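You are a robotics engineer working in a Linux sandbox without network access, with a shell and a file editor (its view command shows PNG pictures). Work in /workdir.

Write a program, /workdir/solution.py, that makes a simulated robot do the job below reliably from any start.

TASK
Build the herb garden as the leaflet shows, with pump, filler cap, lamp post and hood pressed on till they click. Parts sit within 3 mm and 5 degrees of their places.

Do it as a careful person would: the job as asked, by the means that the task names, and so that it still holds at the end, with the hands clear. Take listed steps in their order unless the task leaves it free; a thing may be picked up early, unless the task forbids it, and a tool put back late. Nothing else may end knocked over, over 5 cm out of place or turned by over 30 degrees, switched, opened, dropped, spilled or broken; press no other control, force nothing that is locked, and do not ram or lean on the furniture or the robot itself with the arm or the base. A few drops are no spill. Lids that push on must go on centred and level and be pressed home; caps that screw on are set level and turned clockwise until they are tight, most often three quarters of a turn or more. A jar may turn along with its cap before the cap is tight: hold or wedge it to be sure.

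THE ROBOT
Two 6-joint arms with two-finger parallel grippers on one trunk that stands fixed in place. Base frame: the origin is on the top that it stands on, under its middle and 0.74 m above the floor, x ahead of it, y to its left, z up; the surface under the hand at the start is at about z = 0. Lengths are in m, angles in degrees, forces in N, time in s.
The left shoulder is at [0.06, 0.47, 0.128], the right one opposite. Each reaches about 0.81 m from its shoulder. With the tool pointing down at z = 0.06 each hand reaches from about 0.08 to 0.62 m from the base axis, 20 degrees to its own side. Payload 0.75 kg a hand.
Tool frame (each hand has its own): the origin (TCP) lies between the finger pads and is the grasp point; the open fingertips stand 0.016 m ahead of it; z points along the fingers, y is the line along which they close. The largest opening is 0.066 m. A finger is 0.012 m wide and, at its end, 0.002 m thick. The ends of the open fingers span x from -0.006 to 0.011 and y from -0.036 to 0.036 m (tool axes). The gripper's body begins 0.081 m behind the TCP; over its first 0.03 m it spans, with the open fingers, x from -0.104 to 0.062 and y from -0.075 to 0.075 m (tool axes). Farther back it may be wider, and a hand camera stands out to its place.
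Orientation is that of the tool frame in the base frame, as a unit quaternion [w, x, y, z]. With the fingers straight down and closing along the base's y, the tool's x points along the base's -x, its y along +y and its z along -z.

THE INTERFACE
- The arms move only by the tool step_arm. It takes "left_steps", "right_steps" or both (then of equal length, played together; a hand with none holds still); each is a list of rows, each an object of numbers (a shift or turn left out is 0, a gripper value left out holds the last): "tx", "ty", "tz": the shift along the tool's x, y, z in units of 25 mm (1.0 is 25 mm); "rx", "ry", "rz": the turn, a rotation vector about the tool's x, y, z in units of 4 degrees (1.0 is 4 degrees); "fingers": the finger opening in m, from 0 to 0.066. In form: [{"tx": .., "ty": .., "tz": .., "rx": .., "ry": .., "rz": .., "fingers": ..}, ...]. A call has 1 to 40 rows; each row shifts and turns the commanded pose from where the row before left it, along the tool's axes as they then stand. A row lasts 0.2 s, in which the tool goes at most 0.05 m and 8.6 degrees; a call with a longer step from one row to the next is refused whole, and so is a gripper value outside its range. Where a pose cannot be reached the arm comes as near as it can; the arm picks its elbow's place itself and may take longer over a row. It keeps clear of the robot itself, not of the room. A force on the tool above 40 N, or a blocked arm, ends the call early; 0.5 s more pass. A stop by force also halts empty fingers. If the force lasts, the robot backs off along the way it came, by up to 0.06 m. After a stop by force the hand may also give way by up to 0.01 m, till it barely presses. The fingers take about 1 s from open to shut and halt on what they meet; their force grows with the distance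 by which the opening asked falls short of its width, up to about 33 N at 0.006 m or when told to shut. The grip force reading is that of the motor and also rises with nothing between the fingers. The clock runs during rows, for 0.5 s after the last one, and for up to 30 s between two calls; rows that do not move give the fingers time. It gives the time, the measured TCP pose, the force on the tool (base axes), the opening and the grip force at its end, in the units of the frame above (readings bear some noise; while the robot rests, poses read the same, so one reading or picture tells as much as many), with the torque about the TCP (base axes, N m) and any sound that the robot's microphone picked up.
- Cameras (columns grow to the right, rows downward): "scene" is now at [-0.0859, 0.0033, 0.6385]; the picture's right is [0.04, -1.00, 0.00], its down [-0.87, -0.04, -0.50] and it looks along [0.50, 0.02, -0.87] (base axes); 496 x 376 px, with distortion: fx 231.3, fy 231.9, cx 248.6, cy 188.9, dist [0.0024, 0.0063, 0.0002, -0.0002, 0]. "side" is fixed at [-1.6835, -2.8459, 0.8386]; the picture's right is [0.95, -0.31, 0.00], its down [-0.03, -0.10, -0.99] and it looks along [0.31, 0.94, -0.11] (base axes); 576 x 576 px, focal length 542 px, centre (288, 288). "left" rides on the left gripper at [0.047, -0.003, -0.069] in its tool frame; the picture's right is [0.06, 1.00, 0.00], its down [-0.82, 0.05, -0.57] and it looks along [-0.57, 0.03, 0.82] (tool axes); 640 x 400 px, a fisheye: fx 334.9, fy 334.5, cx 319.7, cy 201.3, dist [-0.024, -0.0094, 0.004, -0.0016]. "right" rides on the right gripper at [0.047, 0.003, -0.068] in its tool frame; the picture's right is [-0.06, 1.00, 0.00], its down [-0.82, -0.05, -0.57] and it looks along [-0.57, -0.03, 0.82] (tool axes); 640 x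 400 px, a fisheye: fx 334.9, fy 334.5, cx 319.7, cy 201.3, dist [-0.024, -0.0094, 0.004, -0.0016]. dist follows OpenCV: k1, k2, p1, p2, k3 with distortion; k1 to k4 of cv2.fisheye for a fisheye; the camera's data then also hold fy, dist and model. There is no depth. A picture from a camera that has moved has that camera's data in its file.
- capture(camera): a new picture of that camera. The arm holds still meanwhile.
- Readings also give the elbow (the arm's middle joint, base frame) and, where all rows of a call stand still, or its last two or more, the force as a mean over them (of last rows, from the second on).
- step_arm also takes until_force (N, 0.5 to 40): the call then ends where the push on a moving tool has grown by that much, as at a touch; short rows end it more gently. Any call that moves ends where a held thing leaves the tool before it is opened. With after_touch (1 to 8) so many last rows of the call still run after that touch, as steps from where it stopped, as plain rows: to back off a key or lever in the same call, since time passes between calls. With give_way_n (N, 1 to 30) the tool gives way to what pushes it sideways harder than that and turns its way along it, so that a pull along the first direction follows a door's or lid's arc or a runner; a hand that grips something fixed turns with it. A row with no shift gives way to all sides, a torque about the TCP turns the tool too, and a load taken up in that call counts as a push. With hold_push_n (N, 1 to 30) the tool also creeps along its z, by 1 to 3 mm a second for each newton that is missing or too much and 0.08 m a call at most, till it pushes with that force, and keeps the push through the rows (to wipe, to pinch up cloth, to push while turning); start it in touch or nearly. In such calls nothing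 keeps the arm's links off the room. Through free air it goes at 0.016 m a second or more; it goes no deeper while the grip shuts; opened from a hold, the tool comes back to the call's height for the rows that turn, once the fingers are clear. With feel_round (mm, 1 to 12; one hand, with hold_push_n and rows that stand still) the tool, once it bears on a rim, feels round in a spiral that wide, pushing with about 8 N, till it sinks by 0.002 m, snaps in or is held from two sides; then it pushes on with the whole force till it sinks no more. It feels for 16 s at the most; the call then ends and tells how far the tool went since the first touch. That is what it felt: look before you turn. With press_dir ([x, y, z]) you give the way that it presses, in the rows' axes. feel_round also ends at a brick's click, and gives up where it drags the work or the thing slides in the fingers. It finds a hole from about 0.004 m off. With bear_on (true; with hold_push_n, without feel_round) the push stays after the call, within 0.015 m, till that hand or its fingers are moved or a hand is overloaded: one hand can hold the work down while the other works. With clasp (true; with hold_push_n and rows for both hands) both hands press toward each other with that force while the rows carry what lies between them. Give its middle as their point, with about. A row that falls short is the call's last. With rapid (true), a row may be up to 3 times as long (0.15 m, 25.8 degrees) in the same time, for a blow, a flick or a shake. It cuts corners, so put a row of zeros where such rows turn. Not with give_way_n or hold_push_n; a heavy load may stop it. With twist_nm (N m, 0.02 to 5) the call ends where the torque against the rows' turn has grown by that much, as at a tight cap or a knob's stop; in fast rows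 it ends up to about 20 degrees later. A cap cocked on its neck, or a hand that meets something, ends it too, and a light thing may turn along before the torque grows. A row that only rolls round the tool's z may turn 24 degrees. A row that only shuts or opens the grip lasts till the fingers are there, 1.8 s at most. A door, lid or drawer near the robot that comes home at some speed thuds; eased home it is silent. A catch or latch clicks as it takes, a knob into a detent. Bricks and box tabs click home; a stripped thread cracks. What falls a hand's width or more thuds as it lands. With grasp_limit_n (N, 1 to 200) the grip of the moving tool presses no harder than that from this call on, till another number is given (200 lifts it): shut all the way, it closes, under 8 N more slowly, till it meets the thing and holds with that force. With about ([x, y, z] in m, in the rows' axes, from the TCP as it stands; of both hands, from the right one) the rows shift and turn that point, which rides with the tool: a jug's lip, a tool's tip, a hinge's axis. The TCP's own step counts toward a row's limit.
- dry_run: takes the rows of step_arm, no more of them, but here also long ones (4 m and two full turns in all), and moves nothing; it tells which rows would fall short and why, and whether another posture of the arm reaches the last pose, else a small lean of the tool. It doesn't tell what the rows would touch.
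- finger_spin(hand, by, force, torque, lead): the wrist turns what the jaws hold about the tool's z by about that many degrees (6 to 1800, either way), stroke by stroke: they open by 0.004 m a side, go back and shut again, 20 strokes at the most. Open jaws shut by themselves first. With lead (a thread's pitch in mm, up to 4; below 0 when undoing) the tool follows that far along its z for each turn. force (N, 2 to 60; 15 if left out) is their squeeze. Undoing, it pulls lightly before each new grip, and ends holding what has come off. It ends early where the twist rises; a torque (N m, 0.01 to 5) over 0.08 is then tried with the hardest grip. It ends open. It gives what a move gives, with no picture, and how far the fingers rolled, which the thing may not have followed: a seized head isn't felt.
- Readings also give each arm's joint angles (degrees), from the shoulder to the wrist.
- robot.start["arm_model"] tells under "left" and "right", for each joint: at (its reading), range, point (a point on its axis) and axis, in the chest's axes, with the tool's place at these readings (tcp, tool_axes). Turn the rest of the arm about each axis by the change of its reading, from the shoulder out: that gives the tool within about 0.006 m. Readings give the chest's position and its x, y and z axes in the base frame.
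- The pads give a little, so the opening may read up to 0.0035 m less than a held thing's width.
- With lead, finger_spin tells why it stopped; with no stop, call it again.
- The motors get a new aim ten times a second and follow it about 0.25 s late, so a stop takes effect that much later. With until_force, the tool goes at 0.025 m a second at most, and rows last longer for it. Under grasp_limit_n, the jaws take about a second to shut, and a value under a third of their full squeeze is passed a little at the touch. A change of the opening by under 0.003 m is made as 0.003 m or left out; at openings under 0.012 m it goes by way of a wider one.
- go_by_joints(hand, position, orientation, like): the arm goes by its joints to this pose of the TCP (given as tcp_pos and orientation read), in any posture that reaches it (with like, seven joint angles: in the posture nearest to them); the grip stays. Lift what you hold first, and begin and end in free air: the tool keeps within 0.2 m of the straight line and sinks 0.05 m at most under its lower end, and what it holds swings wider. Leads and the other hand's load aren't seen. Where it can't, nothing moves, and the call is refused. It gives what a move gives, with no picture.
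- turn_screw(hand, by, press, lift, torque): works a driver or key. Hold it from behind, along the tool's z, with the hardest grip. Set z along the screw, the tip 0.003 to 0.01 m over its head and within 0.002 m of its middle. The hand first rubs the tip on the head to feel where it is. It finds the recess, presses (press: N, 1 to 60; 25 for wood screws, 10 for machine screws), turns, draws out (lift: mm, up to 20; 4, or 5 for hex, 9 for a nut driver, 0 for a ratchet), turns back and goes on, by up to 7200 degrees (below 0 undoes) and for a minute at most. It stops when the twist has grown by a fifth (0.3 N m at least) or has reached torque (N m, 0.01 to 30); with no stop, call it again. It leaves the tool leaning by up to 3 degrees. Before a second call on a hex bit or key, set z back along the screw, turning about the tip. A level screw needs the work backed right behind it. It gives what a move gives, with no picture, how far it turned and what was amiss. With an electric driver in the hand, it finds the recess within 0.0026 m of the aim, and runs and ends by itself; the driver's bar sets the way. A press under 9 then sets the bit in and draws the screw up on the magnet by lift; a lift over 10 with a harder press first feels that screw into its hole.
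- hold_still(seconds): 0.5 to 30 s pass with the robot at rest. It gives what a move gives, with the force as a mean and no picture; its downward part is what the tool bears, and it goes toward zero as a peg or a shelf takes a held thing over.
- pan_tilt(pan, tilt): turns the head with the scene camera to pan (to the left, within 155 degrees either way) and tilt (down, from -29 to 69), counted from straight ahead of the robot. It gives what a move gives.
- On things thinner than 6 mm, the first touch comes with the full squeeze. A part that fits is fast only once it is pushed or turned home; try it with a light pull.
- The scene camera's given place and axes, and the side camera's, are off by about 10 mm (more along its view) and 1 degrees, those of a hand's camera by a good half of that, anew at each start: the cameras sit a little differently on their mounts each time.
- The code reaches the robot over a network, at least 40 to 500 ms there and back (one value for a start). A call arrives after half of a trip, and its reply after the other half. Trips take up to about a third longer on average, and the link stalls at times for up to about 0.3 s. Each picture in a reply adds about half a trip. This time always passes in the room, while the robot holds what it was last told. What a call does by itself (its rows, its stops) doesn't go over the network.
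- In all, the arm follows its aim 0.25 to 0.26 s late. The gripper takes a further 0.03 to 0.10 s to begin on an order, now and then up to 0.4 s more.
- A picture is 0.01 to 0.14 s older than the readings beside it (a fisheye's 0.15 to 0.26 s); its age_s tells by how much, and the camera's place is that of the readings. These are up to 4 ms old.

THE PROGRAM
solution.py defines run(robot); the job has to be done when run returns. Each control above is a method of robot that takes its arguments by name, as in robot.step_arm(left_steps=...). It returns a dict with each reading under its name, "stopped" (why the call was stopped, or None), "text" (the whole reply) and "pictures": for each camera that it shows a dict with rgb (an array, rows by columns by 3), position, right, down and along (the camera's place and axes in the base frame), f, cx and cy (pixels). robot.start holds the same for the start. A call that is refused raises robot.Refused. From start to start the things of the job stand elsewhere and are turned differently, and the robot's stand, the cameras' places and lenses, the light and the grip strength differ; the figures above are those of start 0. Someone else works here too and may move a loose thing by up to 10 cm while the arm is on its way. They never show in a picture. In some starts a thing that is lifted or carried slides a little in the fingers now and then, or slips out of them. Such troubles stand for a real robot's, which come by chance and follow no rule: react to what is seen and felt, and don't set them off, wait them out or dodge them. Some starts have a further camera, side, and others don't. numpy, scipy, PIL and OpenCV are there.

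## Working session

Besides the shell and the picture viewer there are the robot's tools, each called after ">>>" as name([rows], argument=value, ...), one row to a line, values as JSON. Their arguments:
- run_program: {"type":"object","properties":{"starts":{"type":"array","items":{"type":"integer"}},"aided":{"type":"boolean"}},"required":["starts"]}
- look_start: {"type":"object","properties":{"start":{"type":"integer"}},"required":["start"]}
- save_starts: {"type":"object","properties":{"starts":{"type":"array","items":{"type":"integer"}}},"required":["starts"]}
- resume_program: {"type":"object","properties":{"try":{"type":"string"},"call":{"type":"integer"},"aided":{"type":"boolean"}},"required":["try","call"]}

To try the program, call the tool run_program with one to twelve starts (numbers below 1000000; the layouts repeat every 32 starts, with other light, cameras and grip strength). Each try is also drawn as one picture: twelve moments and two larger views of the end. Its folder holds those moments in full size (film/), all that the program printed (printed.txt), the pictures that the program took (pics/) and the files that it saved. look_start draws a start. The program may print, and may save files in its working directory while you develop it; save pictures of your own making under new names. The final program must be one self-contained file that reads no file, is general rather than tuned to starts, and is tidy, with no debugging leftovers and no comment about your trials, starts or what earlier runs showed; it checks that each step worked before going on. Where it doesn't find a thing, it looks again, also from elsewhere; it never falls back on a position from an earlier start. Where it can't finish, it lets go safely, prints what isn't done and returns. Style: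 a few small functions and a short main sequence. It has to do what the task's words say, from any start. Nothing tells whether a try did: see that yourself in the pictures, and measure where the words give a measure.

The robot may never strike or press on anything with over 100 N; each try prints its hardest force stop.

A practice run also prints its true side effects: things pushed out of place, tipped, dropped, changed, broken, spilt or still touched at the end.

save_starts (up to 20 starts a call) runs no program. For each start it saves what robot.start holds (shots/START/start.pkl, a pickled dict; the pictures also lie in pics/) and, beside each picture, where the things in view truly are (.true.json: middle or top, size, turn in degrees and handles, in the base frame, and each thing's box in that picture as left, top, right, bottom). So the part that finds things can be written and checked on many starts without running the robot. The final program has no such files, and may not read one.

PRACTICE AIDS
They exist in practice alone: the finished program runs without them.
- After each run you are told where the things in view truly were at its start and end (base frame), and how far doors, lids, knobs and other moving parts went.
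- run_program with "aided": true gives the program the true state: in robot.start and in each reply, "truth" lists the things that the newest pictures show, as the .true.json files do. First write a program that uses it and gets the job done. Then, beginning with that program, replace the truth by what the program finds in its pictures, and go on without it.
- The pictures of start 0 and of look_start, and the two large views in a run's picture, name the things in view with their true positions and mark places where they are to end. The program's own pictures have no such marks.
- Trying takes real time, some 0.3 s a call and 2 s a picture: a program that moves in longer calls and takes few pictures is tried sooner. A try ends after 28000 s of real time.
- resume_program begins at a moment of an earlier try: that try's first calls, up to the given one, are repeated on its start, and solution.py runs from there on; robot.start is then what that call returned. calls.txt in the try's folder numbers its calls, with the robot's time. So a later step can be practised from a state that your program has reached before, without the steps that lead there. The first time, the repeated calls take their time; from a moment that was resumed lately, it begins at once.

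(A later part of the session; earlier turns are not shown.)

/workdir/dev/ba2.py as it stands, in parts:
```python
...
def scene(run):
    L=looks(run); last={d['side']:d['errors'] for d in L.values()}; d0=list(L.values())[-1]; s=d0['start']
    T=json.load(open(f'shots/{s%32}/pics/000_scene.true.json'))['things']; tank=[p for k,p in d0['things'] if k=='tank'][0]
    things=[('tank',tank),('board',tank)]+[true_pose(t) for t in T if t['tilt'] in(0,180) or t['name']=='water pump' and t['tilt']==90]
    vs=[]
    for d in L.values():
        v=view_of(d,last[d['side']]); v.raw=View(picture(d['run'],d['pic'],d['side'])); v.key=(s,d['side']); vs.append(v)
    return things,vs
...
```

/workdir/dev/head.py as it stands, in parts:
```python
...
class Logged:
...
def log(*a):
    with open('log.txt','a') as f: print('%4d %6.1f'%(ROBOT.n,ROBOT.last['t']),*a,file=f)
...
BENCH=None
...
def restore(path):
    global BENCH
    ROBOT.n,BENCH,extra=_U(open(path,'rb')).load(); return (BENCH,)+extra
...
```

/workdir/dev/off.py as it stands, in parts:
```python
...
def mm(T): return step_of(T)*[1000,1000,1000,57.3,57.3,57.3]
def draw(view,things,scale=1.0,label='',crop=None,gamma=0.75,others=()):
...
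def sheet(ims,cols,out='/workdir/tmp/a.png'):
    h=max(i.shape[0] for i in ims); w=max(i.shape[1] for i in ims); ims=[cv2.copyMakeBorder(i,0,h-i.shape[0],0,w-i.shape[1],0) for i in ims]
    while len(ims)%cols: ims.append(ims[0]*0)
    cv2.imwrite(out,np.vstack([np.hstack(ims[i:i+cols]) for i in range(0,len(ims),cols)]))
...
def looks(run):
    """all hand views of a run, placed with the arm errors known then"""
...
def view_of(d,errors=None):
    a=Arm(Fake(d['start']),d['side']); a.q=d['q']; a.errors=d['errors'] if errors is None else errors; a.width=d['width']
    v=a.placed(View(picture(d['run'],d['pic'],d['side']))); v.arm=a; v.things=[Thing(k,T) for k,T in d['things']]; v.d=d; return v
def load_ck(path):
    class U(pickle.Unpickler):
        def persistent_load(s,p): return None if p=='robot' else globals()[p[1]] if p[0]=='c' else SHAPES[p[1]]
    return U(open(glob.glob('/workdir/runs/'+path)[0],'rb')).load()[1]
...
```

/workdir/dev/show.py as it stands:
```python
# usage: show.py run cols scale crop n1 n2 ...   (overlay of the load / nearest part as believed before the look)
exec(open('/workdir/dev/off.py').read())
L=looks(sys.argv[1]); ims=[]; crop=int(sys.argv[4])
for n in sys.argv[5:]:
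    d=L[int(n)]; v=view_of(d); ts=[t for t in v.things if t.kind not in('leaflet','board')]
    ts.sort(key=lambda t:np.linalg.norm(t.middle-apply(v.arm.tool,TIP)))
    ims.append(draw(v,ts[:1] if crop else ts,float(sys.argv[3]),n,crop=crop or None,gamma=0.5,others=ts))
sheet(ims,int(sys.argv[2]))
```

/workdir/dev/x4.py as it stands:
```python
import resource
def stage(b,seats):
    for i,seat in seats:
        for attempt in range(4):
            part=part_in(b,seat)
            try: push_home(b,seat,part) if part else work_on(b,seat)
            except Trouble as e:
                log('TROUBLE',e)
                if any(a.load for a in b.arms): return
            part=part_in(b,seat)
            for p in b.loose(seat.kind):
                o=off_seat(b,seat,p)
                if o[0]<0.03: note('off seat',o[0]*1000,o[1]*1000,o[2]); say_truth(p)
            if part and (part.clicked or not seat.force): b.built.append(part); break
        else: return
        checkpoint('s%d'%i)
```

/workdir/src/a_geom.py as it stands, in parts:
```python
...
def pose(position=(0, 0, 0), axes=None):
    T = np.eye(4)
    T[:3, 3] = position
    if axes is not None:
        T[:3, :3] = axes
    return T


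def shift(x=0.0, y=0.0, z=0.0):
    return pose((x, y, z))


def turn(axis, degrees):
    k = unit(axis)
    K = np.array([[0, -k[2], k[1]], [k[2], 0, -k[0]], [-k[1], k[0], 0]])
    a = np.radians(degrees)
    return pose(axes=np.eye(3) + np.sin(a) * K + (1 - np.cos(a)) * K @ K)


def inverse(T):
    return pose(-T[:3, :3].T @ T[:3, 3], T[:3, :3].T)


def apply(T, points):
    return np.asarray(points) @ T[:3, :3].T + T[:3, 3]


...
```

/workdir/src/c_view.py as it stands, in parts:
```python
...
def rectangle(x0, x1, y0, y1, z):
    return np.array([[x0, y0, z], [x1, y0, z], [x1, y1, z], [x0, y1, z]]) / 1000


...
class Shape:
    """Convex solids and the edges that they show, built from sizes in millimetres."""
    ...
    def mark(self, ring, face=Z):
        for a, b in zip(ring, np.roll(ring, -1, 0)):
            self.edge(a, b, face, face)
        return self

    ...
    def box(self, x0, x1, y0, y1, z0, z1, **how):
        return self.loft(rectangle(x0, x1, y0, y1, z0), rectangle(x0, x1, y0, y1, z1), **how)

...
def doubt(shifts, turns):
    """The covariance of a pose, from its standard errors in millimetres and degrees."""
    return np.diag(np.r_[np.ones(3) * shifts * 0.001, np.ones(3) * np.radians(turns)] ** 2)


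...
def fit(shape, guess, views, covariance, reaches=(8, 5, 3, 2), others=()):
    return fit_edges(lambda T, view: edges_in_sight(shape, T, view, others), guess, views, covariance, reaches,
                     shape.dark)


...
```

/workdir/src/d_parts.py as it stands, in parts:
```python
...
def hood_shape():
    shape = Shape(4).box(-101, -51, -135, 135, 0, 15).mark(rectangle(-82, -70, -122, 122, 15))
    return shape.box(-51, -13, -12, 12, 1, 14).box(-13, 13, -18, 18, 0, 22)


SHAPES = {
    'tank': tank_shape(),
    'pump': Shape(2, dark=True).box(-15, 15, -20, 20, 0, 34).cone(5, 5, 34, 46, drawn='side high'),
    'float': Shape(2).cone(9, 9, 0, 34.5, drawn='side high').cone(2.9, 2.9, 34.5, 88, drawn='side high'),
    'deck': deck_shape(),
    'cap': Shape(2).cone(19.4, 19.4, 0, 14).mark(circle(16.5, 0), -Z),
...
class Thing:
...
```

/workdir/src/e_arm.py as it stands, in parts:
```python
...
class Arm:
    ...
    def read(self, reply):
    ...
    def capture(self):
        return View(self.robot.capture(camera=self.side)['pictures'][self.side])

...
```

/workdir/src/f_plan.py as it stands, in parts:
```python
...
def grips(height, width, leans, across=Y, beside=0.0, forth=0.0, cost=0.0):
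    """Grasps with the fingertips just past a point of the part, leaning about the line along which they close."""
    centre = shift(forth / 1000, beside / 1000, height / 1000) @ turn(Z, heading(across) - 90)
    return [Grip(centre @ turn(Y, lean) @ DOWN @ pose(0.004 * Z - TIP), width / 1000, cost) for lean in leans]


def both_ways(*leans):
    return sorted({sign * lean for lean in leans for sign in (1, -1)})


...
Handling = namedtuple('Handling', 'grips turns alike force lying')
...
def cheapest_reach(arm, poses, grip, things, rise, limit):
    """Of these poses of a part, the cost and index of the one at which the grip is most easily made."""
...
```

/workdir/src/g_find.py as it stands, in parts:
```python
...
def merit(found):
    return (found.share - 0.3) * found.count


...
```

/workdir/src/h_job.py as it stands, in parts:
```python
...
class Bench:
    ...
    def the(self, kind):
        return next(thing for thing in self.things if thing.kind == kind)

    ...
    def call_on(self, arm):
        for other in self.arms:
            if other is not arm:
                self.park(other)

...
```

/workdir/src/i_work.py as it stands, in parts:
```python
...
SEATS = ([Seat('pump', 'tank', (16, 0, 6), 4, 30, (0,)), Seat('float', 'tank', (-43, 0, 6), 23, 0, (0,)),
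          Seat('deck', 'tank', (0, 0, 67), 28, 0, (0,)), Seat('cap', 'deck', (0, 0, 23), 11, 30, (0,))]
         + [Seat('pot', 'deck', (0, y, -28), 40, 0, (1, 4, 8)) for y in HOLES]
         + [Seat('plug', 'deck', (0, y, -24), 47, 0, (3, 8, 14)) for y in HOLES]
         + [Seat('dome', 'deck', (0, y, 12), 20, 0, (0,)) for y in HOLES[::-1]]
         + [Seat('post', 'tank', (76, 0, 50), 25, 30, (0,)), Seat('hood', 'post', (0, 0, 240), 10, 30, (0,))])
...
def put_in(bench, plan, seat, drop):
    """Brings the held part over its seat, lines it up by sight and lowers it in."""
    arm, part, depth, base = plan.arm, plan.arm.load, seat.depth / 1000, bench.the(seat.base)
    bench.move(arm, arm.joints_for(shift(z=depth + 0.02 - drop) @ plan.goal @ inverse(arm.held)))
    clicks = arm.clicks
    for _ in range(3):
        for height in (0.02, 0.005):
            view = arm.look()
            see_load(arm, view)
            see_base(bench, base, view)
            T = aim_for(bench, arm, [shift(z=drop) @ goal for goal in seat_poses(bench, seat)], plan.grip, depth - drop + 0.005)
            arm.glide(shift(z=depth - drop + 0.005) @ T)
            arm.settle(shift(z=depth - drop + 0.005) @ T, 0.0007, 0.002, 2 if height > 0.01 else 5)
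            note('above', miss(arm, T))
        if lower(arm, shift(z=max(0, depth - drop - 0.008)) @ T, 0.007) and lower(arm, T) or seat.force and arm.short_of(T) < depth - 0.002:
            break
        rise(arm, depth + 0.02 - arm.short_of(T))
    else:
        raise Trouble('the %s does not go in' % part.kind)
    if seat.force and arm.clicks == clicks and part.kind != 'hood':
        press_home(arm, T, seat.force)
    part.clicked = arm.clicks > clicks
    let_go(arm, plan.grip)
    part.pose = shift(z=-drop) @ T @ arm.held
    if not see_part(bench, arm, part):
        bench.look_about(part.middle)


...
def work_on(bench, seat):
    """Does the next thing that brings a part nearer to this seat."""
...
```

View /workdir/tmp/a.png

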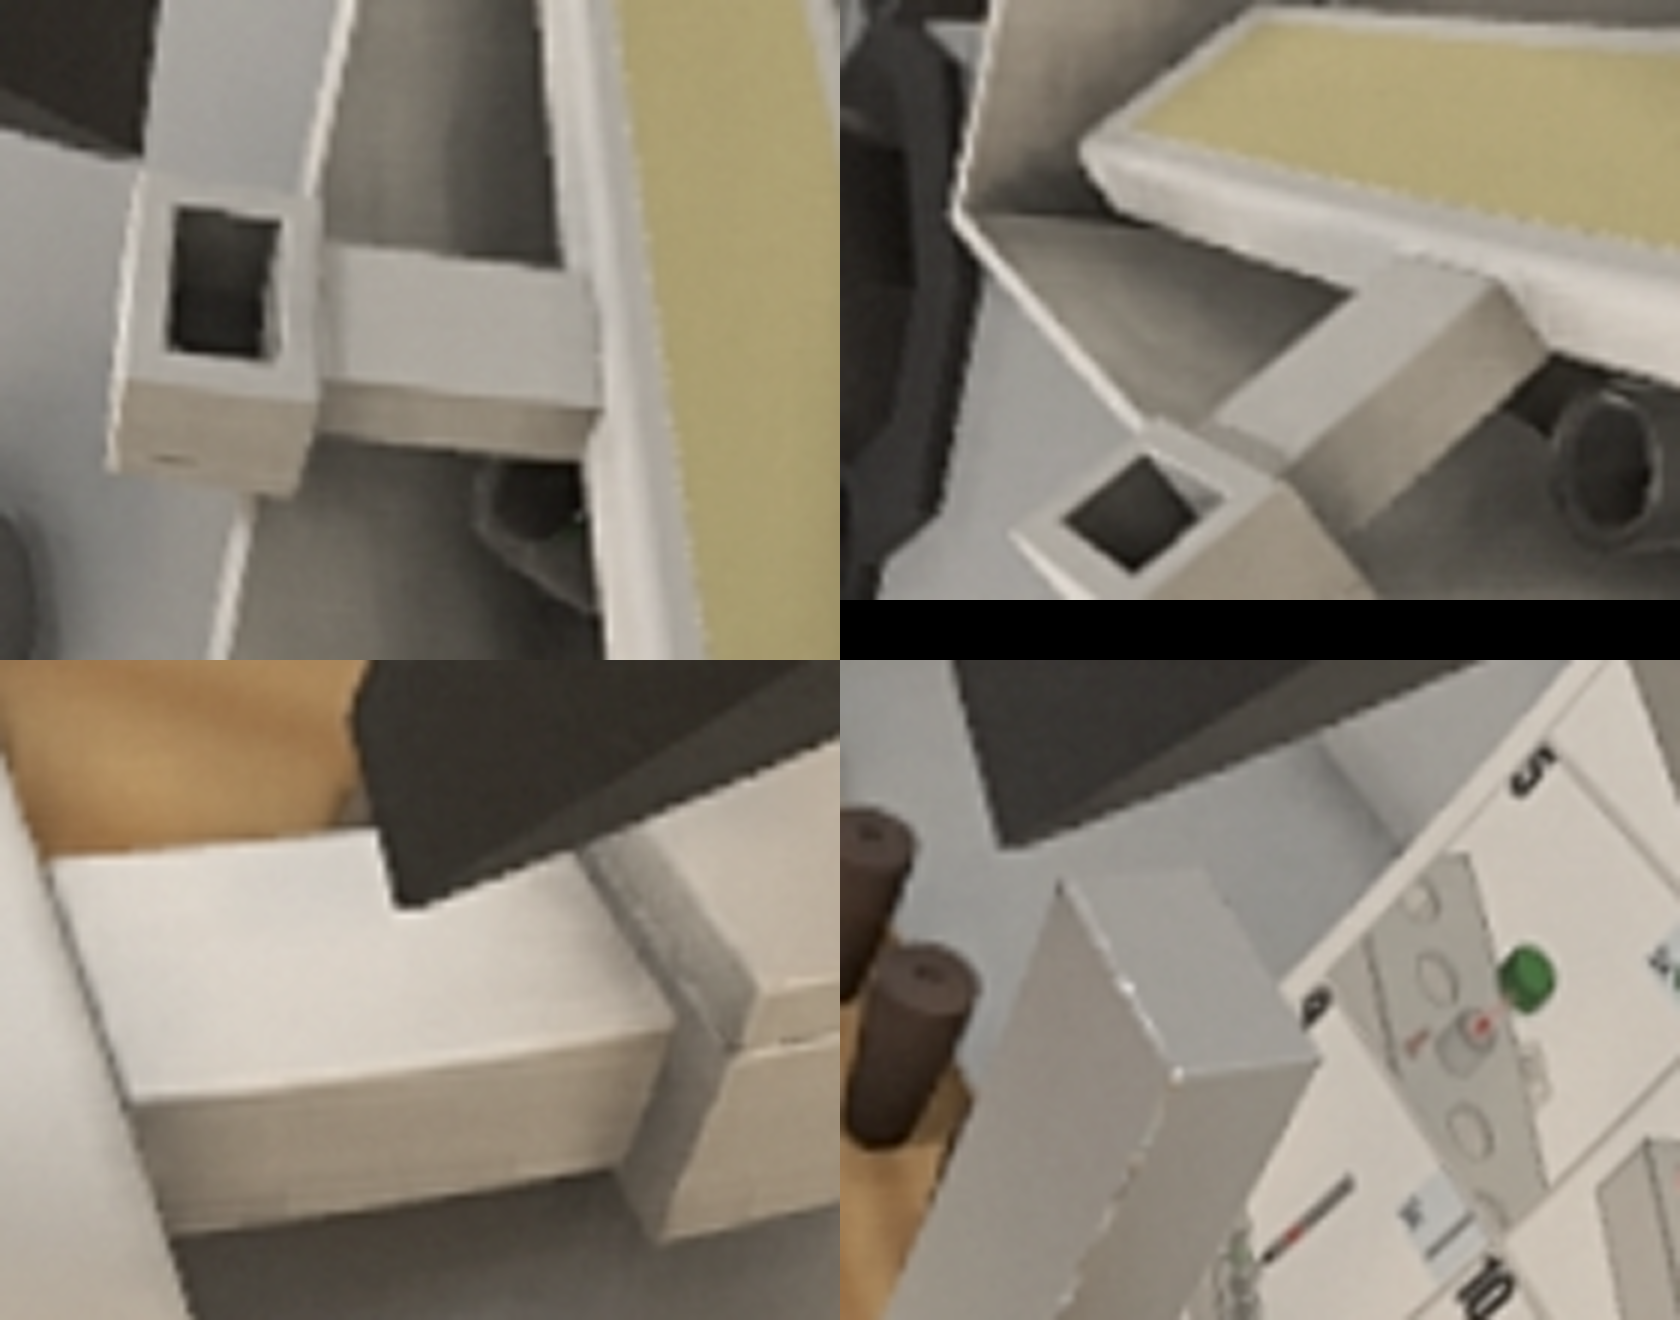

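```bash
cd /workdir; cat > dev/h1.py <<'E'
exec(open('/workdir/dev/off.py').read())
L=looks('013')
def zoom(v,ts,x0,x1,y0,y1,s):
    im=draw(v,ts,s,gamma=0.8); return im[y0*s:y1*s,x0*s:x1*s]
V={n:view_of(L[n]) for n in (100,107,110,117,120,122,124,126)}
post=[t for t in V[117].things if t.kind=='post'][0]
tank=[t for t in V[117].things if t.kind=='tank'][0]
print(mm(inverse(tank.pose)@post.pose))
post.shape=Shape(1).box(-7,7,-12,12,25,250)
f=fit(post.shape,post.pose,[V[117],V[120],V[126],V[122]],doubt([2,2,5],1),(12,8,5,3,2)); print(f.share,f.count,mm(inverse(tank.pose)@f.pose), apply(inverse(tank.pose)@f.pose,[0,0,.25])*1000)
def hood():
    s=Shape(1.5).box(-101,-51,-135,135,0,15).mark(rectangle(-82,-70,-122,122,15)).box(-51,-13,-12,12,1,14).box(-13,13,-18,18,-2,22).mark(rectangle(-7.5,7.5,-12.5,12.5,-2),-Z)
    return s
h=[t for t in V[100].things if t.kind=='hood'][0]; h.shape=hood()
# upturned
best=None
for x in np.arange(-0.09,-0.04,0.01):
  for y in np.arange(-0.04,0.04,0.01):
    for tilt in (15,25,35):
      for z in (0.09,0.1,0.11):
        T=tank.pose@shift(x,y,z)@turn(Y,tilt)@turn(Y,180)
        g=fit(SHAPES['hood'],T,[V[120],V[122]],doubt(10,8),(16,12,8,5,3))
        if best is None or merit(g)>merit(best): best=g
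g=fit(hood(),best.pose,[V[120],V[122],V[124]],doubt(3,2)); print(g.share,g.count,mm(inverse(tank.pose)@g.pose))
u=Thing('hood',g.pose,hood())
sheet([zoom(V[120],[u],180,320,250,360,6),zoom(V[122],[u],230,370,290,400,6),zoom(V[100],[h],380,520,220,330,6),zoom(V[117],[post],420,560,230,340,6)],2)
E
python dev/h1.py
```

```text
[76.95 -0.06 50.04  0.05  0.01 -0.49]
0.7891396332863188 1418 [74.86  0.53 50.14  0.33  0.2   0.99] [ 75.73  -0.89 300.13]
0.418695652173913 2300 [ -48.2    -4.43   99.      7.95 -134.44    4.21]
```

View /workdir/tmp/a.png

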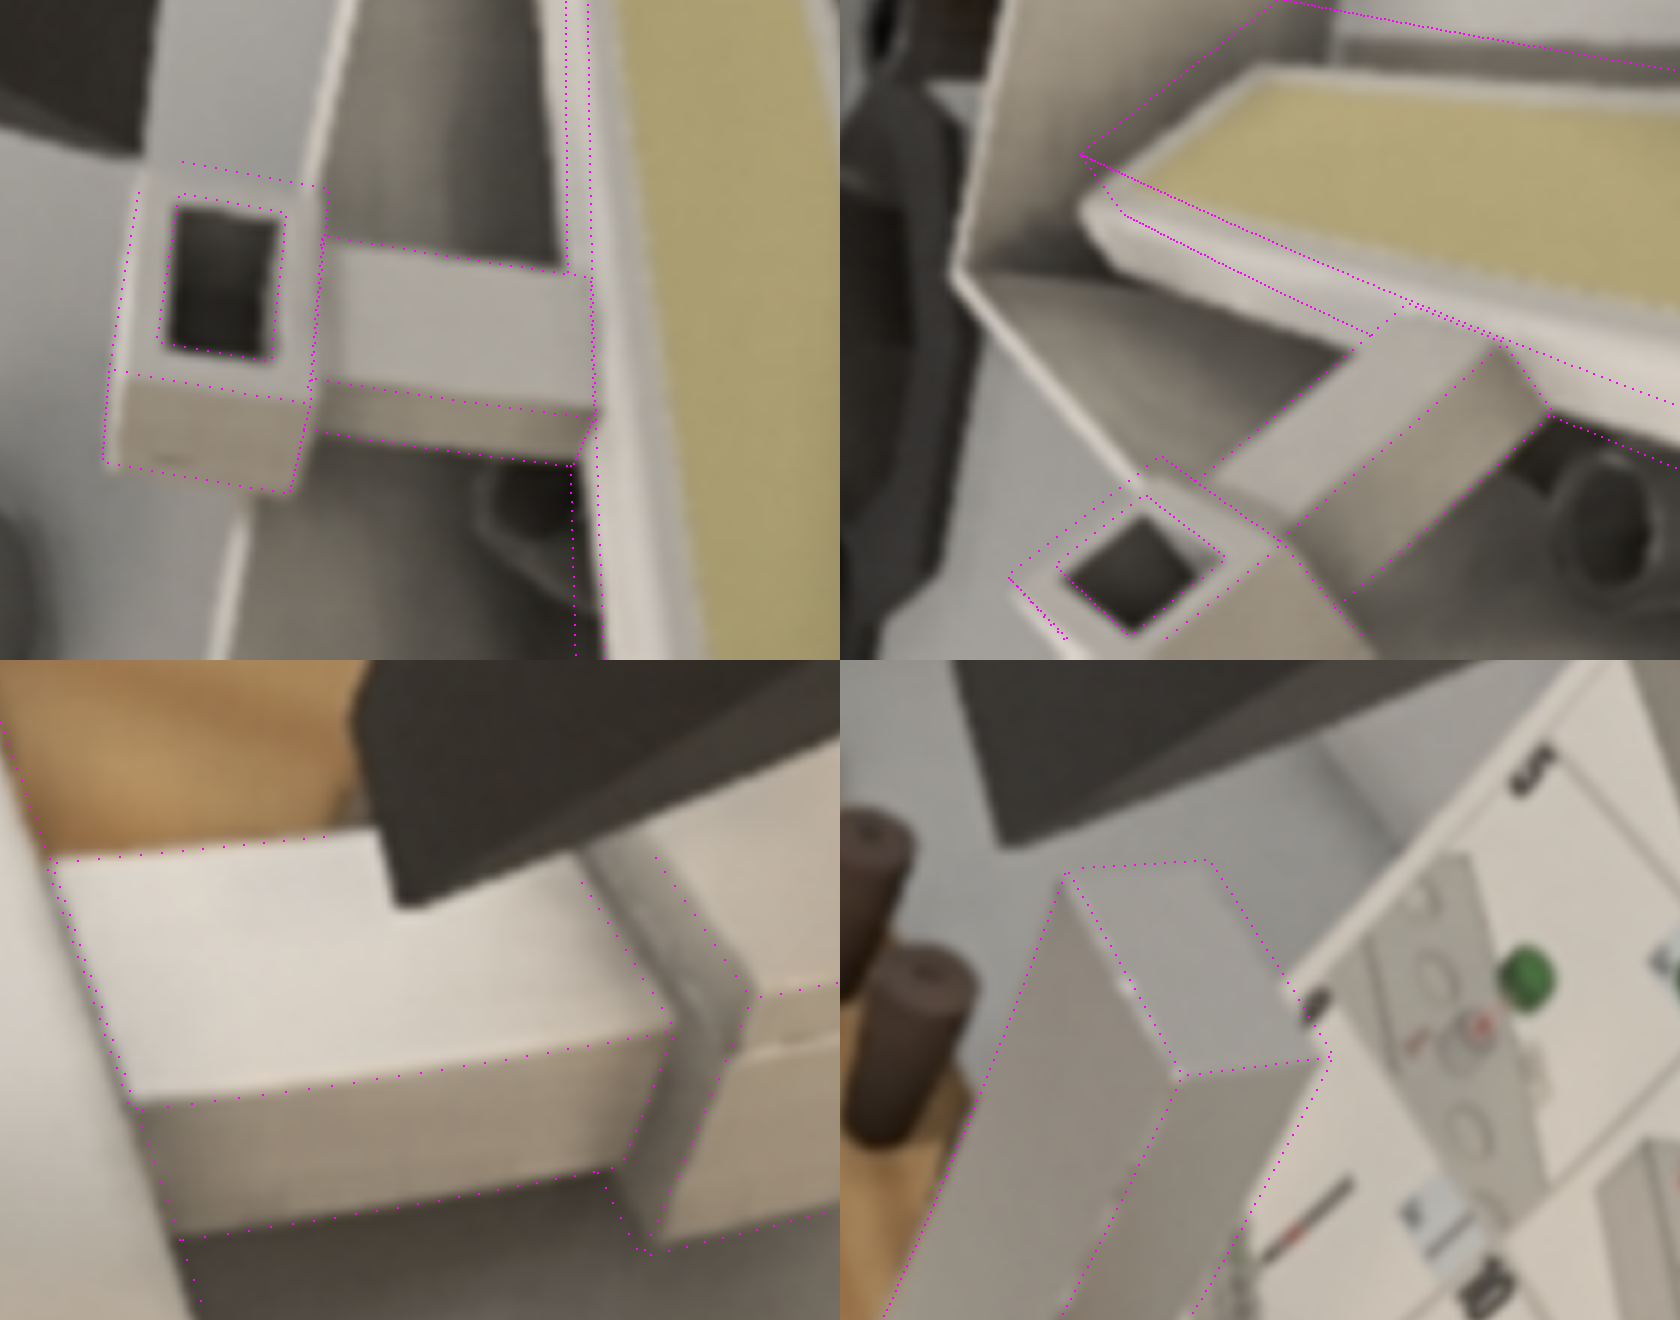

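```bash
cd /workdir; python - <<'E'
import cv2,glob,numpy as np
ims=[]
for s in range(32):
    f=glob.glob(f'shots/{s}/pics/*scene.png')[0]; im=cv2.imread(f)[90:250,300:470]
    im=cv2.resize(im,None,fx=1.4,fy=1.4,interpolation=cv2.INTER_CUBIC); cv2.putText(im,str(s),(3,16),0,0.6,(0,255,255),2); ims.append(im)
cv2.imwrite('tmp/a.png',np.vstack([np.hstack(ims[i:i+8]) for i in range(0,32,8)]))
E
```

```text
(no output)
```

View /workdir/tmp/a.png

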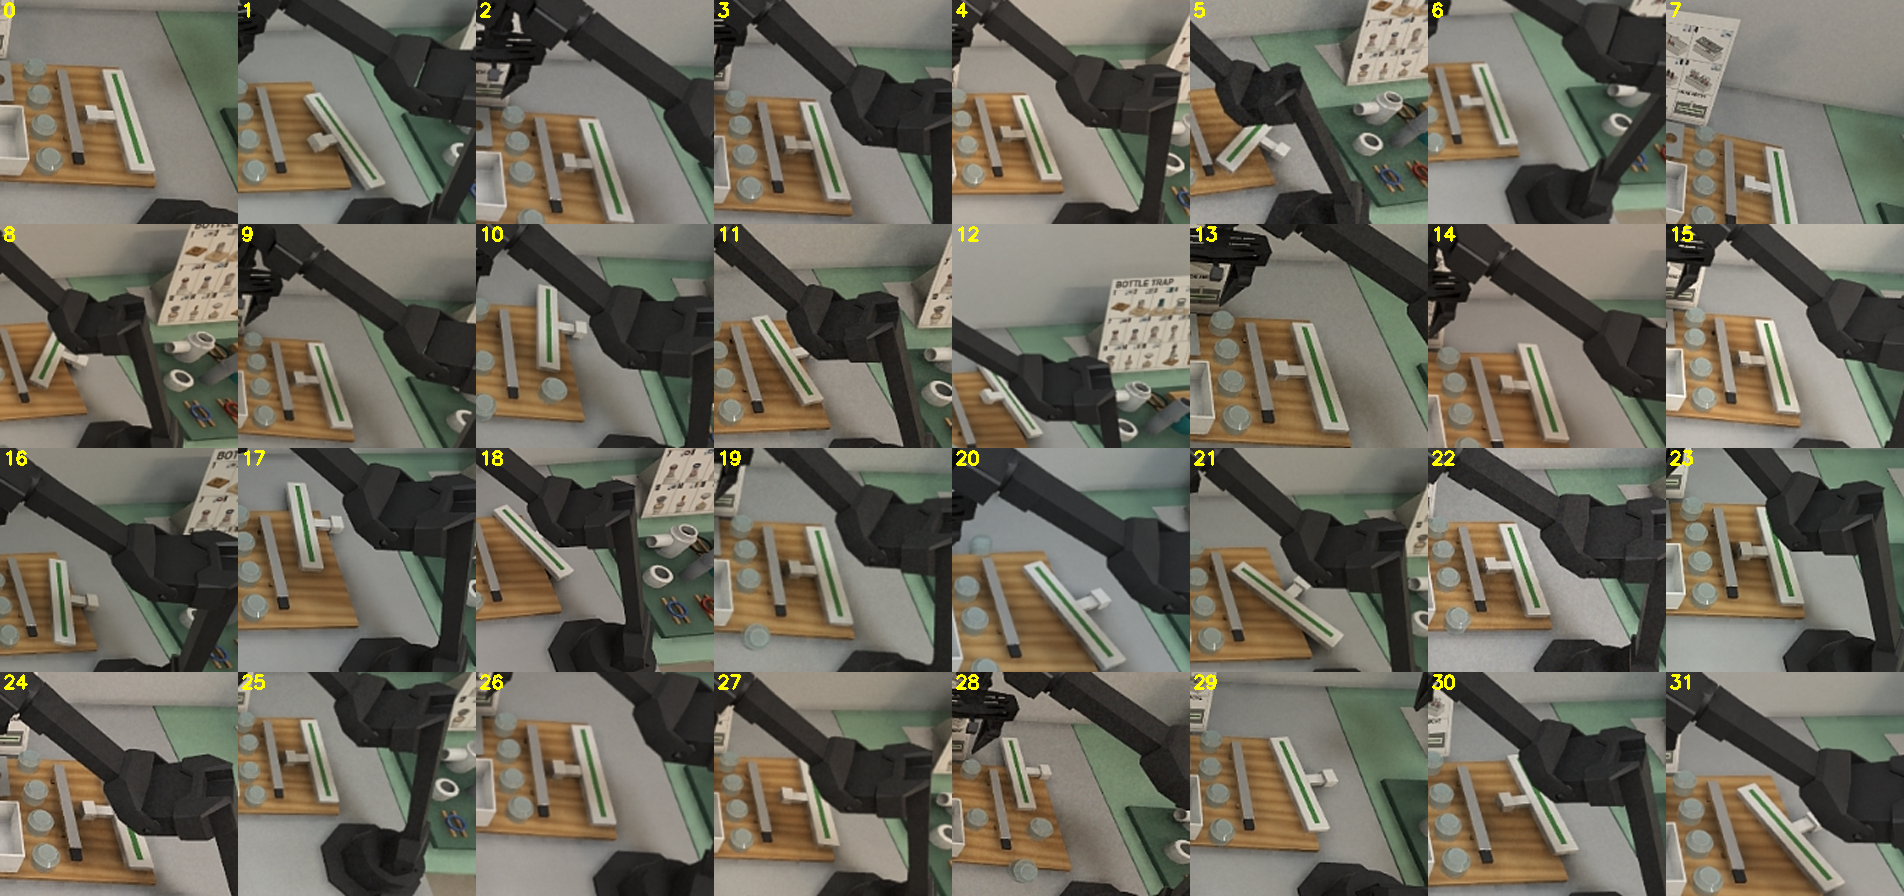

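```bash
cd /workdir; cat > dev/h2.py <<'E'
exec(open('/workdir/dev/off.py').read())
b=load_ck('013_start21/ck_s16.pkl'); arm=b.arms[1]; hood=b.the('hood')
print(mm(hood.pose))
G=[g for across in (X,-X) for g in grips(22,26,both_ways(25,32,38,44,50,56,62,68),across)]
lab=[(a,l) for a in '+-' for l in both_ways(25,32,38,44,50,56,62,68)]
fixed=[t for t in b.things if t.kind in('fixed','board','leaflet','tank')]
seat=SEATS[-1]
for dy in (0,0.05):
  for e in (arm.errors,arm.errors*0):
    arm.errors=e
    post=Thing('post',shift(y=dy)@b.the('post').pose)
    goal=post.pose@shift(z=.24)
    print(dy,[(l,round(c,1)) for l,g in zip(lab,G) for c,i in [cheapest_reach(arm,[goal],g,fixed+[post],0.03,12)] if i is not None])
ok=[k for k,l in enumerate(lab) if l[1]*(1 if l[0]=='+' else -1)<0 or 1]
for bx,by,yaw in [(0.345,-0.40,90),(0.3,-0.42,110),(0.345,-0.40,-90),(0.33,-0.40,-55),(0.45,-0.40,-100),(0.42,-0.42,-140),(0.3,-0.40,-75),(0.42,-0.43,-60)]:
    T=shift(bx,by,0.016)@turn(Z,yaw)@shift(0.076)
    print(bx,by,yaw,[(l,round(c,1)) for l,g in zip(lab,G) for c,i in [cheapest_reach(arm,[T],g,fixed,0.04,12)] if i is not None])
E
python dev/h2.py
```

```text
[ 349.98 -473.05   19.22    0.01   -0.65  -53.34]
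0 [(('+', 32), np.float64(1.3)), (('+', 38), np.float64(1.0)), (('+', 44), np.float64(1.1)), (('+', 50), np.float64(1.2)), (('+', 56), np.float64(1.3)), (('+', 62), np.float64(1.4)), (('+', 68), np.float64(1.6)), (('-', -68), np.float64(1.6)), (('-', -62), np.float64(1.4)), (('-', -56), np.float64(1.3)), (('-', -50), np.float64(1.1)), (('-', -44), np.float64(1.0)), (('-', -38), np.float64(1.0))]
0 [(('+', 32), np.float64(1.1)), (('+', 38), np.float64(1.0)), (('+', 44), np.float64(1.1)), (('+', 50), np.float64(1.2)), (('+', 56), np.float64(1.3)), (('+', 62), np.float64(1.4)), (('+', 68), np.float64(1.6)), (('-', -68), np.float64(1.6)), (('-', -62), np.float64(1.4)), (('-', -56), np.float64(1.3)), (('-', -50), np.float64(1.1)), (('-', -44), np.float64(1.0)), (('-', -38), np.float64(1.0)), (('-', -32), np.float64(1.4))]
0.05 [(('+', 44), np.float64(1.2)), (('+', 50), np.float64(1.2)), (('+', 56), np.float64(1.3)), (('+', 62), np.float64(1.4)), (('+', 68), np.float64(1.6)), (('-', -68), np.float64(1.6)), (('-', -62), np.float64(1.4)), (('-', -56), np.float64(1.3)), (('-', -50), np.float64(1.2)), (('-', -44), np.float64(1.1))]
0.05 [(('+', 44), np.float64(1.2)), (('+', 50), np.float64(1.2)), (('+', 56), np.float64(1.3)), (('+', 62), np.float64(1.4)), (('+', 68), np.float64(1.6)), (('-', -68), np.float64(1.6)), (('-', -62), np.float64(1.4)), (('-', -56), np.float64(1.3)), (('-', -50), np.float64(1.2)), (('-', -44), np.float64(1.1))]
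0.345 -0.4 90 [(('+', -62), np.float64(3.8)), (('+', -56), np.float64(2.0)), (('+', -50), np.float64(1.6)), (('+', -44), np.float64(1.4)), (('+', -38), np.float64(1.1)), (('+', -32), np.float64(0.9)), (('+', -25), np.float64(0.7)), (('+', 25), np.float64(0.6)), (('+', 32), np.float64(0.7)), (('+', 38), np.float64(0.8)), (('+', 44), np.float64(0.9)), (('+', 50), np.float64(1.6)), (('-', -25), np.float64(2.6)), (('-', 25), np.float64(0.7)), (('-', 32), np.float64(1.0)), (('-', 38), np.float64(1.2)), (('-', 44), np.float64(1.4)), (('-', 50), np.float64(2.0))]
0.3 -0.42 110 [(('+', -32), np.float64(2.5)), (('+', -25), np.float64(1.1)), (('+', 25), np.float64(0.6)), (('+', 32), np.float64(0.7)), (('+', 38), np.float64(0.8)), (('+', 44), np.float64(0.9)), (('+', 50), np.float64(1.4)), (('-', 25), np.float64(1.5))]
0.345 -0.4 -90 [(('-', -25), np.float64(1.0)), (('-', 25), np.float64(0.6)), (('-', 32), np.float64(0.7)), (('-', 38), np.float64(0.8)), (('-', 44), np.float64(0.9)), (('-', 50), np.float64(1.5)), (('-', 56), np.float64(2.3))]
0.33 -0.4 -55 [(('+', -56), np.float64(3.0)), (('+', -50), np.float64(2.6)), (('+', -44), np.float64(2.1)), (('+', -38), np.float64(1.7)), (('+', -32), np.float64(1.3)), (('+', -25), np.float64(0.9)), (('+', 25), np.float64(0.7)), (('+', 32), np.float64(0.9)), (('+', 38), np.float64(1.1)), (('+', 44), np.float64(1.3)), (('+', 50), np.float64(1.5)), (('+', 56), np.float64(2.1)), (('-', -62), np.float64(2.3)), (('-', -56), np.float64(1.8)), (('-', -50), np.float64(1.5)), (('-', -44), np.float64(1.3)), (('-', -38), np.float64(1.1)), (('-', -32), np.float64(0.9)), (('-', -25), np.float64(0.7)), (('-', 25), np.float64(0.6)), (('-', 32), np.float64(0.7)), (('-', 38), np.float64(0.8)), (('-', 44), np.float64(0.9)), (('-', 50), np.float64(1.5))]
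0.45 -0.4 -100 [(('+', 25), np.float64(1.8)), (('-', -25), np.float64(0.7)), (('-', 25), np.float64(0.6)), (('-', 32), np.float64(0.7)), (('-', 38), np.float64(1.0))]
0.42 -0.42 -140 [(('+', -38), np.float64(1.0)), (('+', -32), np.float64(0.8)), (('+', -25), np.float64(0.6)), (('+', 25), np.float64(0.7)), (('+', 32), np.float64(0.8)), (('+', 38), np.float64(0.9)), (('+', 44), np.float64(1.1)), (('+', 50), np.float64(1.6)), (('-', -62), np.float64(2.4)), (('-', -56), np.float64(1.5)), (('-', -50), np.float64(1.3)), (('-', -44), np.float64(1.1)), (('-', -38), np.float64(0.9)), (('-', -32), np.float64(0.8)), (('-', -25), np.float64(0.7)), (('-', 25), np.float64(0.9)), (('-', 32), np.float64(4.9))]
0.3 -0.4 -75 [(('+', 25), np.float64(1.0)), (('+', 32), np.float64(1.8)), (('+', 38), np.float64(3.4)), (('-', -38), np.float64(2.7)), (('-', -32), np.float64(1.6)), (('-', -25), np.float64(0.9)), (('-', 25), np.float64(0.6)), (('-', 32), np.float64(0.7)), (('-', 38), np.float64(0.8)), (('-', 44), np.float64(0.9)), (('-', 50), np.float64(1.4))]
0.42 -0.43 -60 [(('+', -44), np.float64(1.5)), (('+', -38), np.float64(0.9)), (('+', -32), np.float64(0.8)), (('+', -25), np.float64(0.6)), (('+', 25), np.float64(0.6)), (('+', 32), np.float64(1.0)), (('+', 38), np.float64(1.5)), (('+', 44), np.float64(3.0)), (('-', -50), np.float64(4.2)), (('-', -44), np.float64(1.9)), (('-', -38), np.float64(1.2)), (('-', -32), np.float64(0.8)), (('-', -25), np.float64(0.6)), (('-', 25), np.float64(0.4)), (('-', 32), np.float64(0.6)), (('-', 38), np.float64(0.8)), (('-', 44), np.float64(1.4))]
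```

```bash
cd /workdir; python - <<'E'
import re
s=open('src/d_parts.py').read()
s=s.replace(".box(-13, 13, -18, 18, 0, 22)",".box(-13, 13, -18, 18, -1.5, 22)")
open('src/d_parts.py','w').write(s)
s=open('src/f_plan.py').read()
s=re.sub(r"    'hood': Handling\(.*\n","    'hood': Handling([grip for across in (X, -X) for grip in grips(21.5, 26, both_ways(0, 20, 32, 38, 44, 50), across)], (0,), (0,), 200, 0),\n",s)
open('src/f_plan.py','w').write(s)
s=open('src/i_work.py').read()
s=s.replace(" and part.kind != 'hood'","")
open('src/i_work.py','w').write(s)
E
cat > dev/r.py <<'E'
def run(robot):
    global ROBOT,BENCH
    ROBOT=Logged(robot); b,=restore('/workdir/runs/013_start21/ck_s16.pkl')
    for a in b.arms: a.read(robot.start)
    try:
        work_on(b,SEATS[17])
        b.call_on(b.arms[0]); robot.capture(camera='scene')
    except Exception: log(traceback.format_exc())
E
dev/build.sh dev/head.py dev/aid.py dev/x4.py dev/r.py; tail -5 runs/013_start21/calls.txt; sed -n 90,100p runs/013_start21/calls.txt | cut -c1-200
```

```text
1714 solution.py
163 301.8 s step_arm
164 303.0 s step_arm
165 305.7 s step_arm
166 307.5 s step_arm
167 307.6 s capture
90 182.9 s step_arm
91 184.1 s step_arm
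92 185.2 s step_arm
93 186.4 s step_arm
94 187.5 s step_arm
95 188.7 s step_arm
96 190.8 s step_arm
97 190.9 s capture
98 192.4 s step_arm
99 201.2 s step_arm
100 201.2 s capture
```

>>> resume_program(try="013_start21", call=97, aided=true)

```text
start 21: the program ran to its end; ended at 250 s after 35 calls; force stops 0; side effects: hg hood is still touched; picture: runs/014_start21/film.png
truly, at the start (base frame, m): level float middle [0.411, 0.299, 0.06], turned -90.0 degrees; pot deck middle [0.44, -0.001, 0.033], turned -90.0 degrees; net pot middle [0.287, 0.456, 0.019], turned 2.0 degrees; seed plug middle [0.473, 0.315, 0.045], turned 9.0 degrees; seedling dome middle [0.223, -0.211, 0.036], turned -90.0 degrees; net pot middle [0.217, 0.321, 0.042], turned -104.0 degrees; seed plug middle [0.47, 0.255, 0.045], turned 174.0 degrees; seedling dome middle [0.305, -0.211, 0.036], turned -90.0 degrees; net pot middle [0.305, 0.234, 0.042], turned -2.0 degrees; seed plug middle [0.476, 0.425, 0.045], turned 16.0 degrees; seedling dome middle [0.387, -0.211, 0.036], turned -90.0 degrees; net pot middle [0.39, 0.234, 0.042], turned 145.0 degrees; seed plug middle [0.473, 0.197, 0.045], turned -175.0 degrees; seedling dome middle [0.484, -0.221, 0.036], turned 6.0 degrees; water pump middle [0.392, 0.48, 0.023], turned -8.0 degrees; filler cap middle [0.359, 0.371, 0.023], turned -143.0 degrees
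truly, at the end (base frame, m): level float middle [0.411, 0.299, 0.06], turned -90.0 degrees; pot deck middle [0.44, -0.001, 0.033], turned -90.0 degrees; net pot middle [0.287, 0.456, 0.019], turned 2.0 degrees; seed plug middle [0.473, 0.315, 0.045], turned 9.0 degrees; seedling dome middle [0.223, -0.211, 0.036], turned -90.0 degrees; net pot middle [0.217, 0.321, 0.042], turned -104.0 degrees; seed plug middle [0.47, 0.255, 0.045], turned 174.0 degrees; seedling dome middle [0.305, -0.211, 0.036], turned -90.0 degrees; net pot middle [0.305, 0.234, 0.042], turned -2.0 degrees; seed plug middle [0.476, 0.425, 0.045], turned 16.0 degrees; seedling dome middle [0.387, -0.211, 0.036], turned -90.0 degrees; net pot middle [0.39, 0.234, 0.042], turned 145.0 degrees; seed plug middle [0.473, 0.197, 0.045], turned -175.0 degrees; seedling dome middle [0.484, -0.221, 0.036], turned 6.0 degrees; water pump middle [0.392, 0.48, 0.023], turned -8.0 degrees; filler cap middle [0.359, 0.371, 0.023], turned -143.0 degrees
```

```bash
cd /workdir; dev/lg 014; python dev/show.py 014 3 1 0 $(python - <<'E'
exec(open('/workdir/dev/off.py').read())
print(*sorted(looks('014'))[:9])
E
)
```

```text
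 97 190.9 ===== 'hood', base='post', place=(0, 0, 240) drop 0.0 from [ 323.6 -437.7 29.79] right 2.03 leans 38.29 38.04
 101 202.8 see hood 0.77 160 [-1.5 -1.34 0.84]
 104 207.6 lower 11.6 [ 0.19 -0.66 10.54] [-0.3 -1.1 1.8]
 105 209.3 lower 0.0 [-0.59 -0.07 -0.28] [0.3 0.1 1. ]
 106 210.7 gripped 25.7 26.0 [-0.63 -0.01 -0.48]
 109 220.3 load hood 0.74 167 [ 0.82 0.24 5.5 -0.02 3.31 -2.51]
 109 220.3 base post 1.0 9 [-0.81 0.97 0.08 -0.01 -0. -0.02]
 111 224.5 above [ 0.09 0.44 14.98]
 112 224.5 load hood 0.75 168 [ 0.04 0.03 0.04 0.02 -0.01 0.05]
 112 224.5 base post 0.71 7 [-0.92 0.44 -0. -0. -0. -0.01]
 113 225.8 above [ 0.21 -0.21 15.09]
 114 227.4 lower 6.55 [-1.19 0.22 8.41] [3.8 4.7 3.2]
 115 228.9 lower 0.0 [-2.37 -0.76 7.45] [3.9 5.1 4.8]
 117 230.9 load hood 0.73 165 [ 0.3 -0.02 -0.79 0.4 -0.2 0.1 ]
 117 230.9 base post 0.91 11 [-0.82 -0.04 0.03 -0. -0.01 -0.01]
 118 232.8 above [ 0.1 0.28 14.4 ]
 119 232.8 load hood 0.76 168 [-0.28 0.02 0.74 -0.37 0.18 -0.09]
 119 232.8 base post 0.71 7 [-0.87 0.39 -0. -0. -0. -0.01]
 120 234.0 above [ 0.13 0.11 13.47]
 121 235.8 lower 5.73 [-0.4 -0.39 9.12] [3.8 5.3 2.9]
 122 237.4 lower 0.0 [-1.99 -0.28 7.6 ] [3.4 5.5 4.5]
 124 239.3 load hood 0.74 165 [ 0.27 -0.04 -0.69 0.32 -0.18 0.07]
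 124 239.3 base post 0.8 10 [-1.08 -0.01 0.01 -0. -0.01 0.01]
 127 243.5 above [ 0.89 0.45 14.42]
 128 243.5 load hood 0.76 168 [-0.29 0.06 0.72 -0.34 0.19 -0.1 ]
 128 243.5 base post 0.71 7 [-0.9 0.36 -0. -0. -0. -0.01]
 129 244.8 above [-0.33 0.36 13.24]
 130 246.3 lower 5.62 [-0.4 0.15 9.18] [3.7 4.5 3.3]
 131 247.9 lower 0.0 [-1.56 -0.36 7.72] [2.6 3.1 2.4]
 132 249.9 Traceback (most recent call last):
 File "solution.py", line 1712, in run
 work_on(b,SEATS[17])
 ~~~~~~~^^^^^^^^^^^^^
 File "solution.py", line 1615, in work_on
 return put_in(bench, plan, seat, drop)
 File "solution.py", line 1553, in put_in
 raise Trouble('the %s does not go in' % part.kind)
<run_path>.Trouble: the hood does not go in
```

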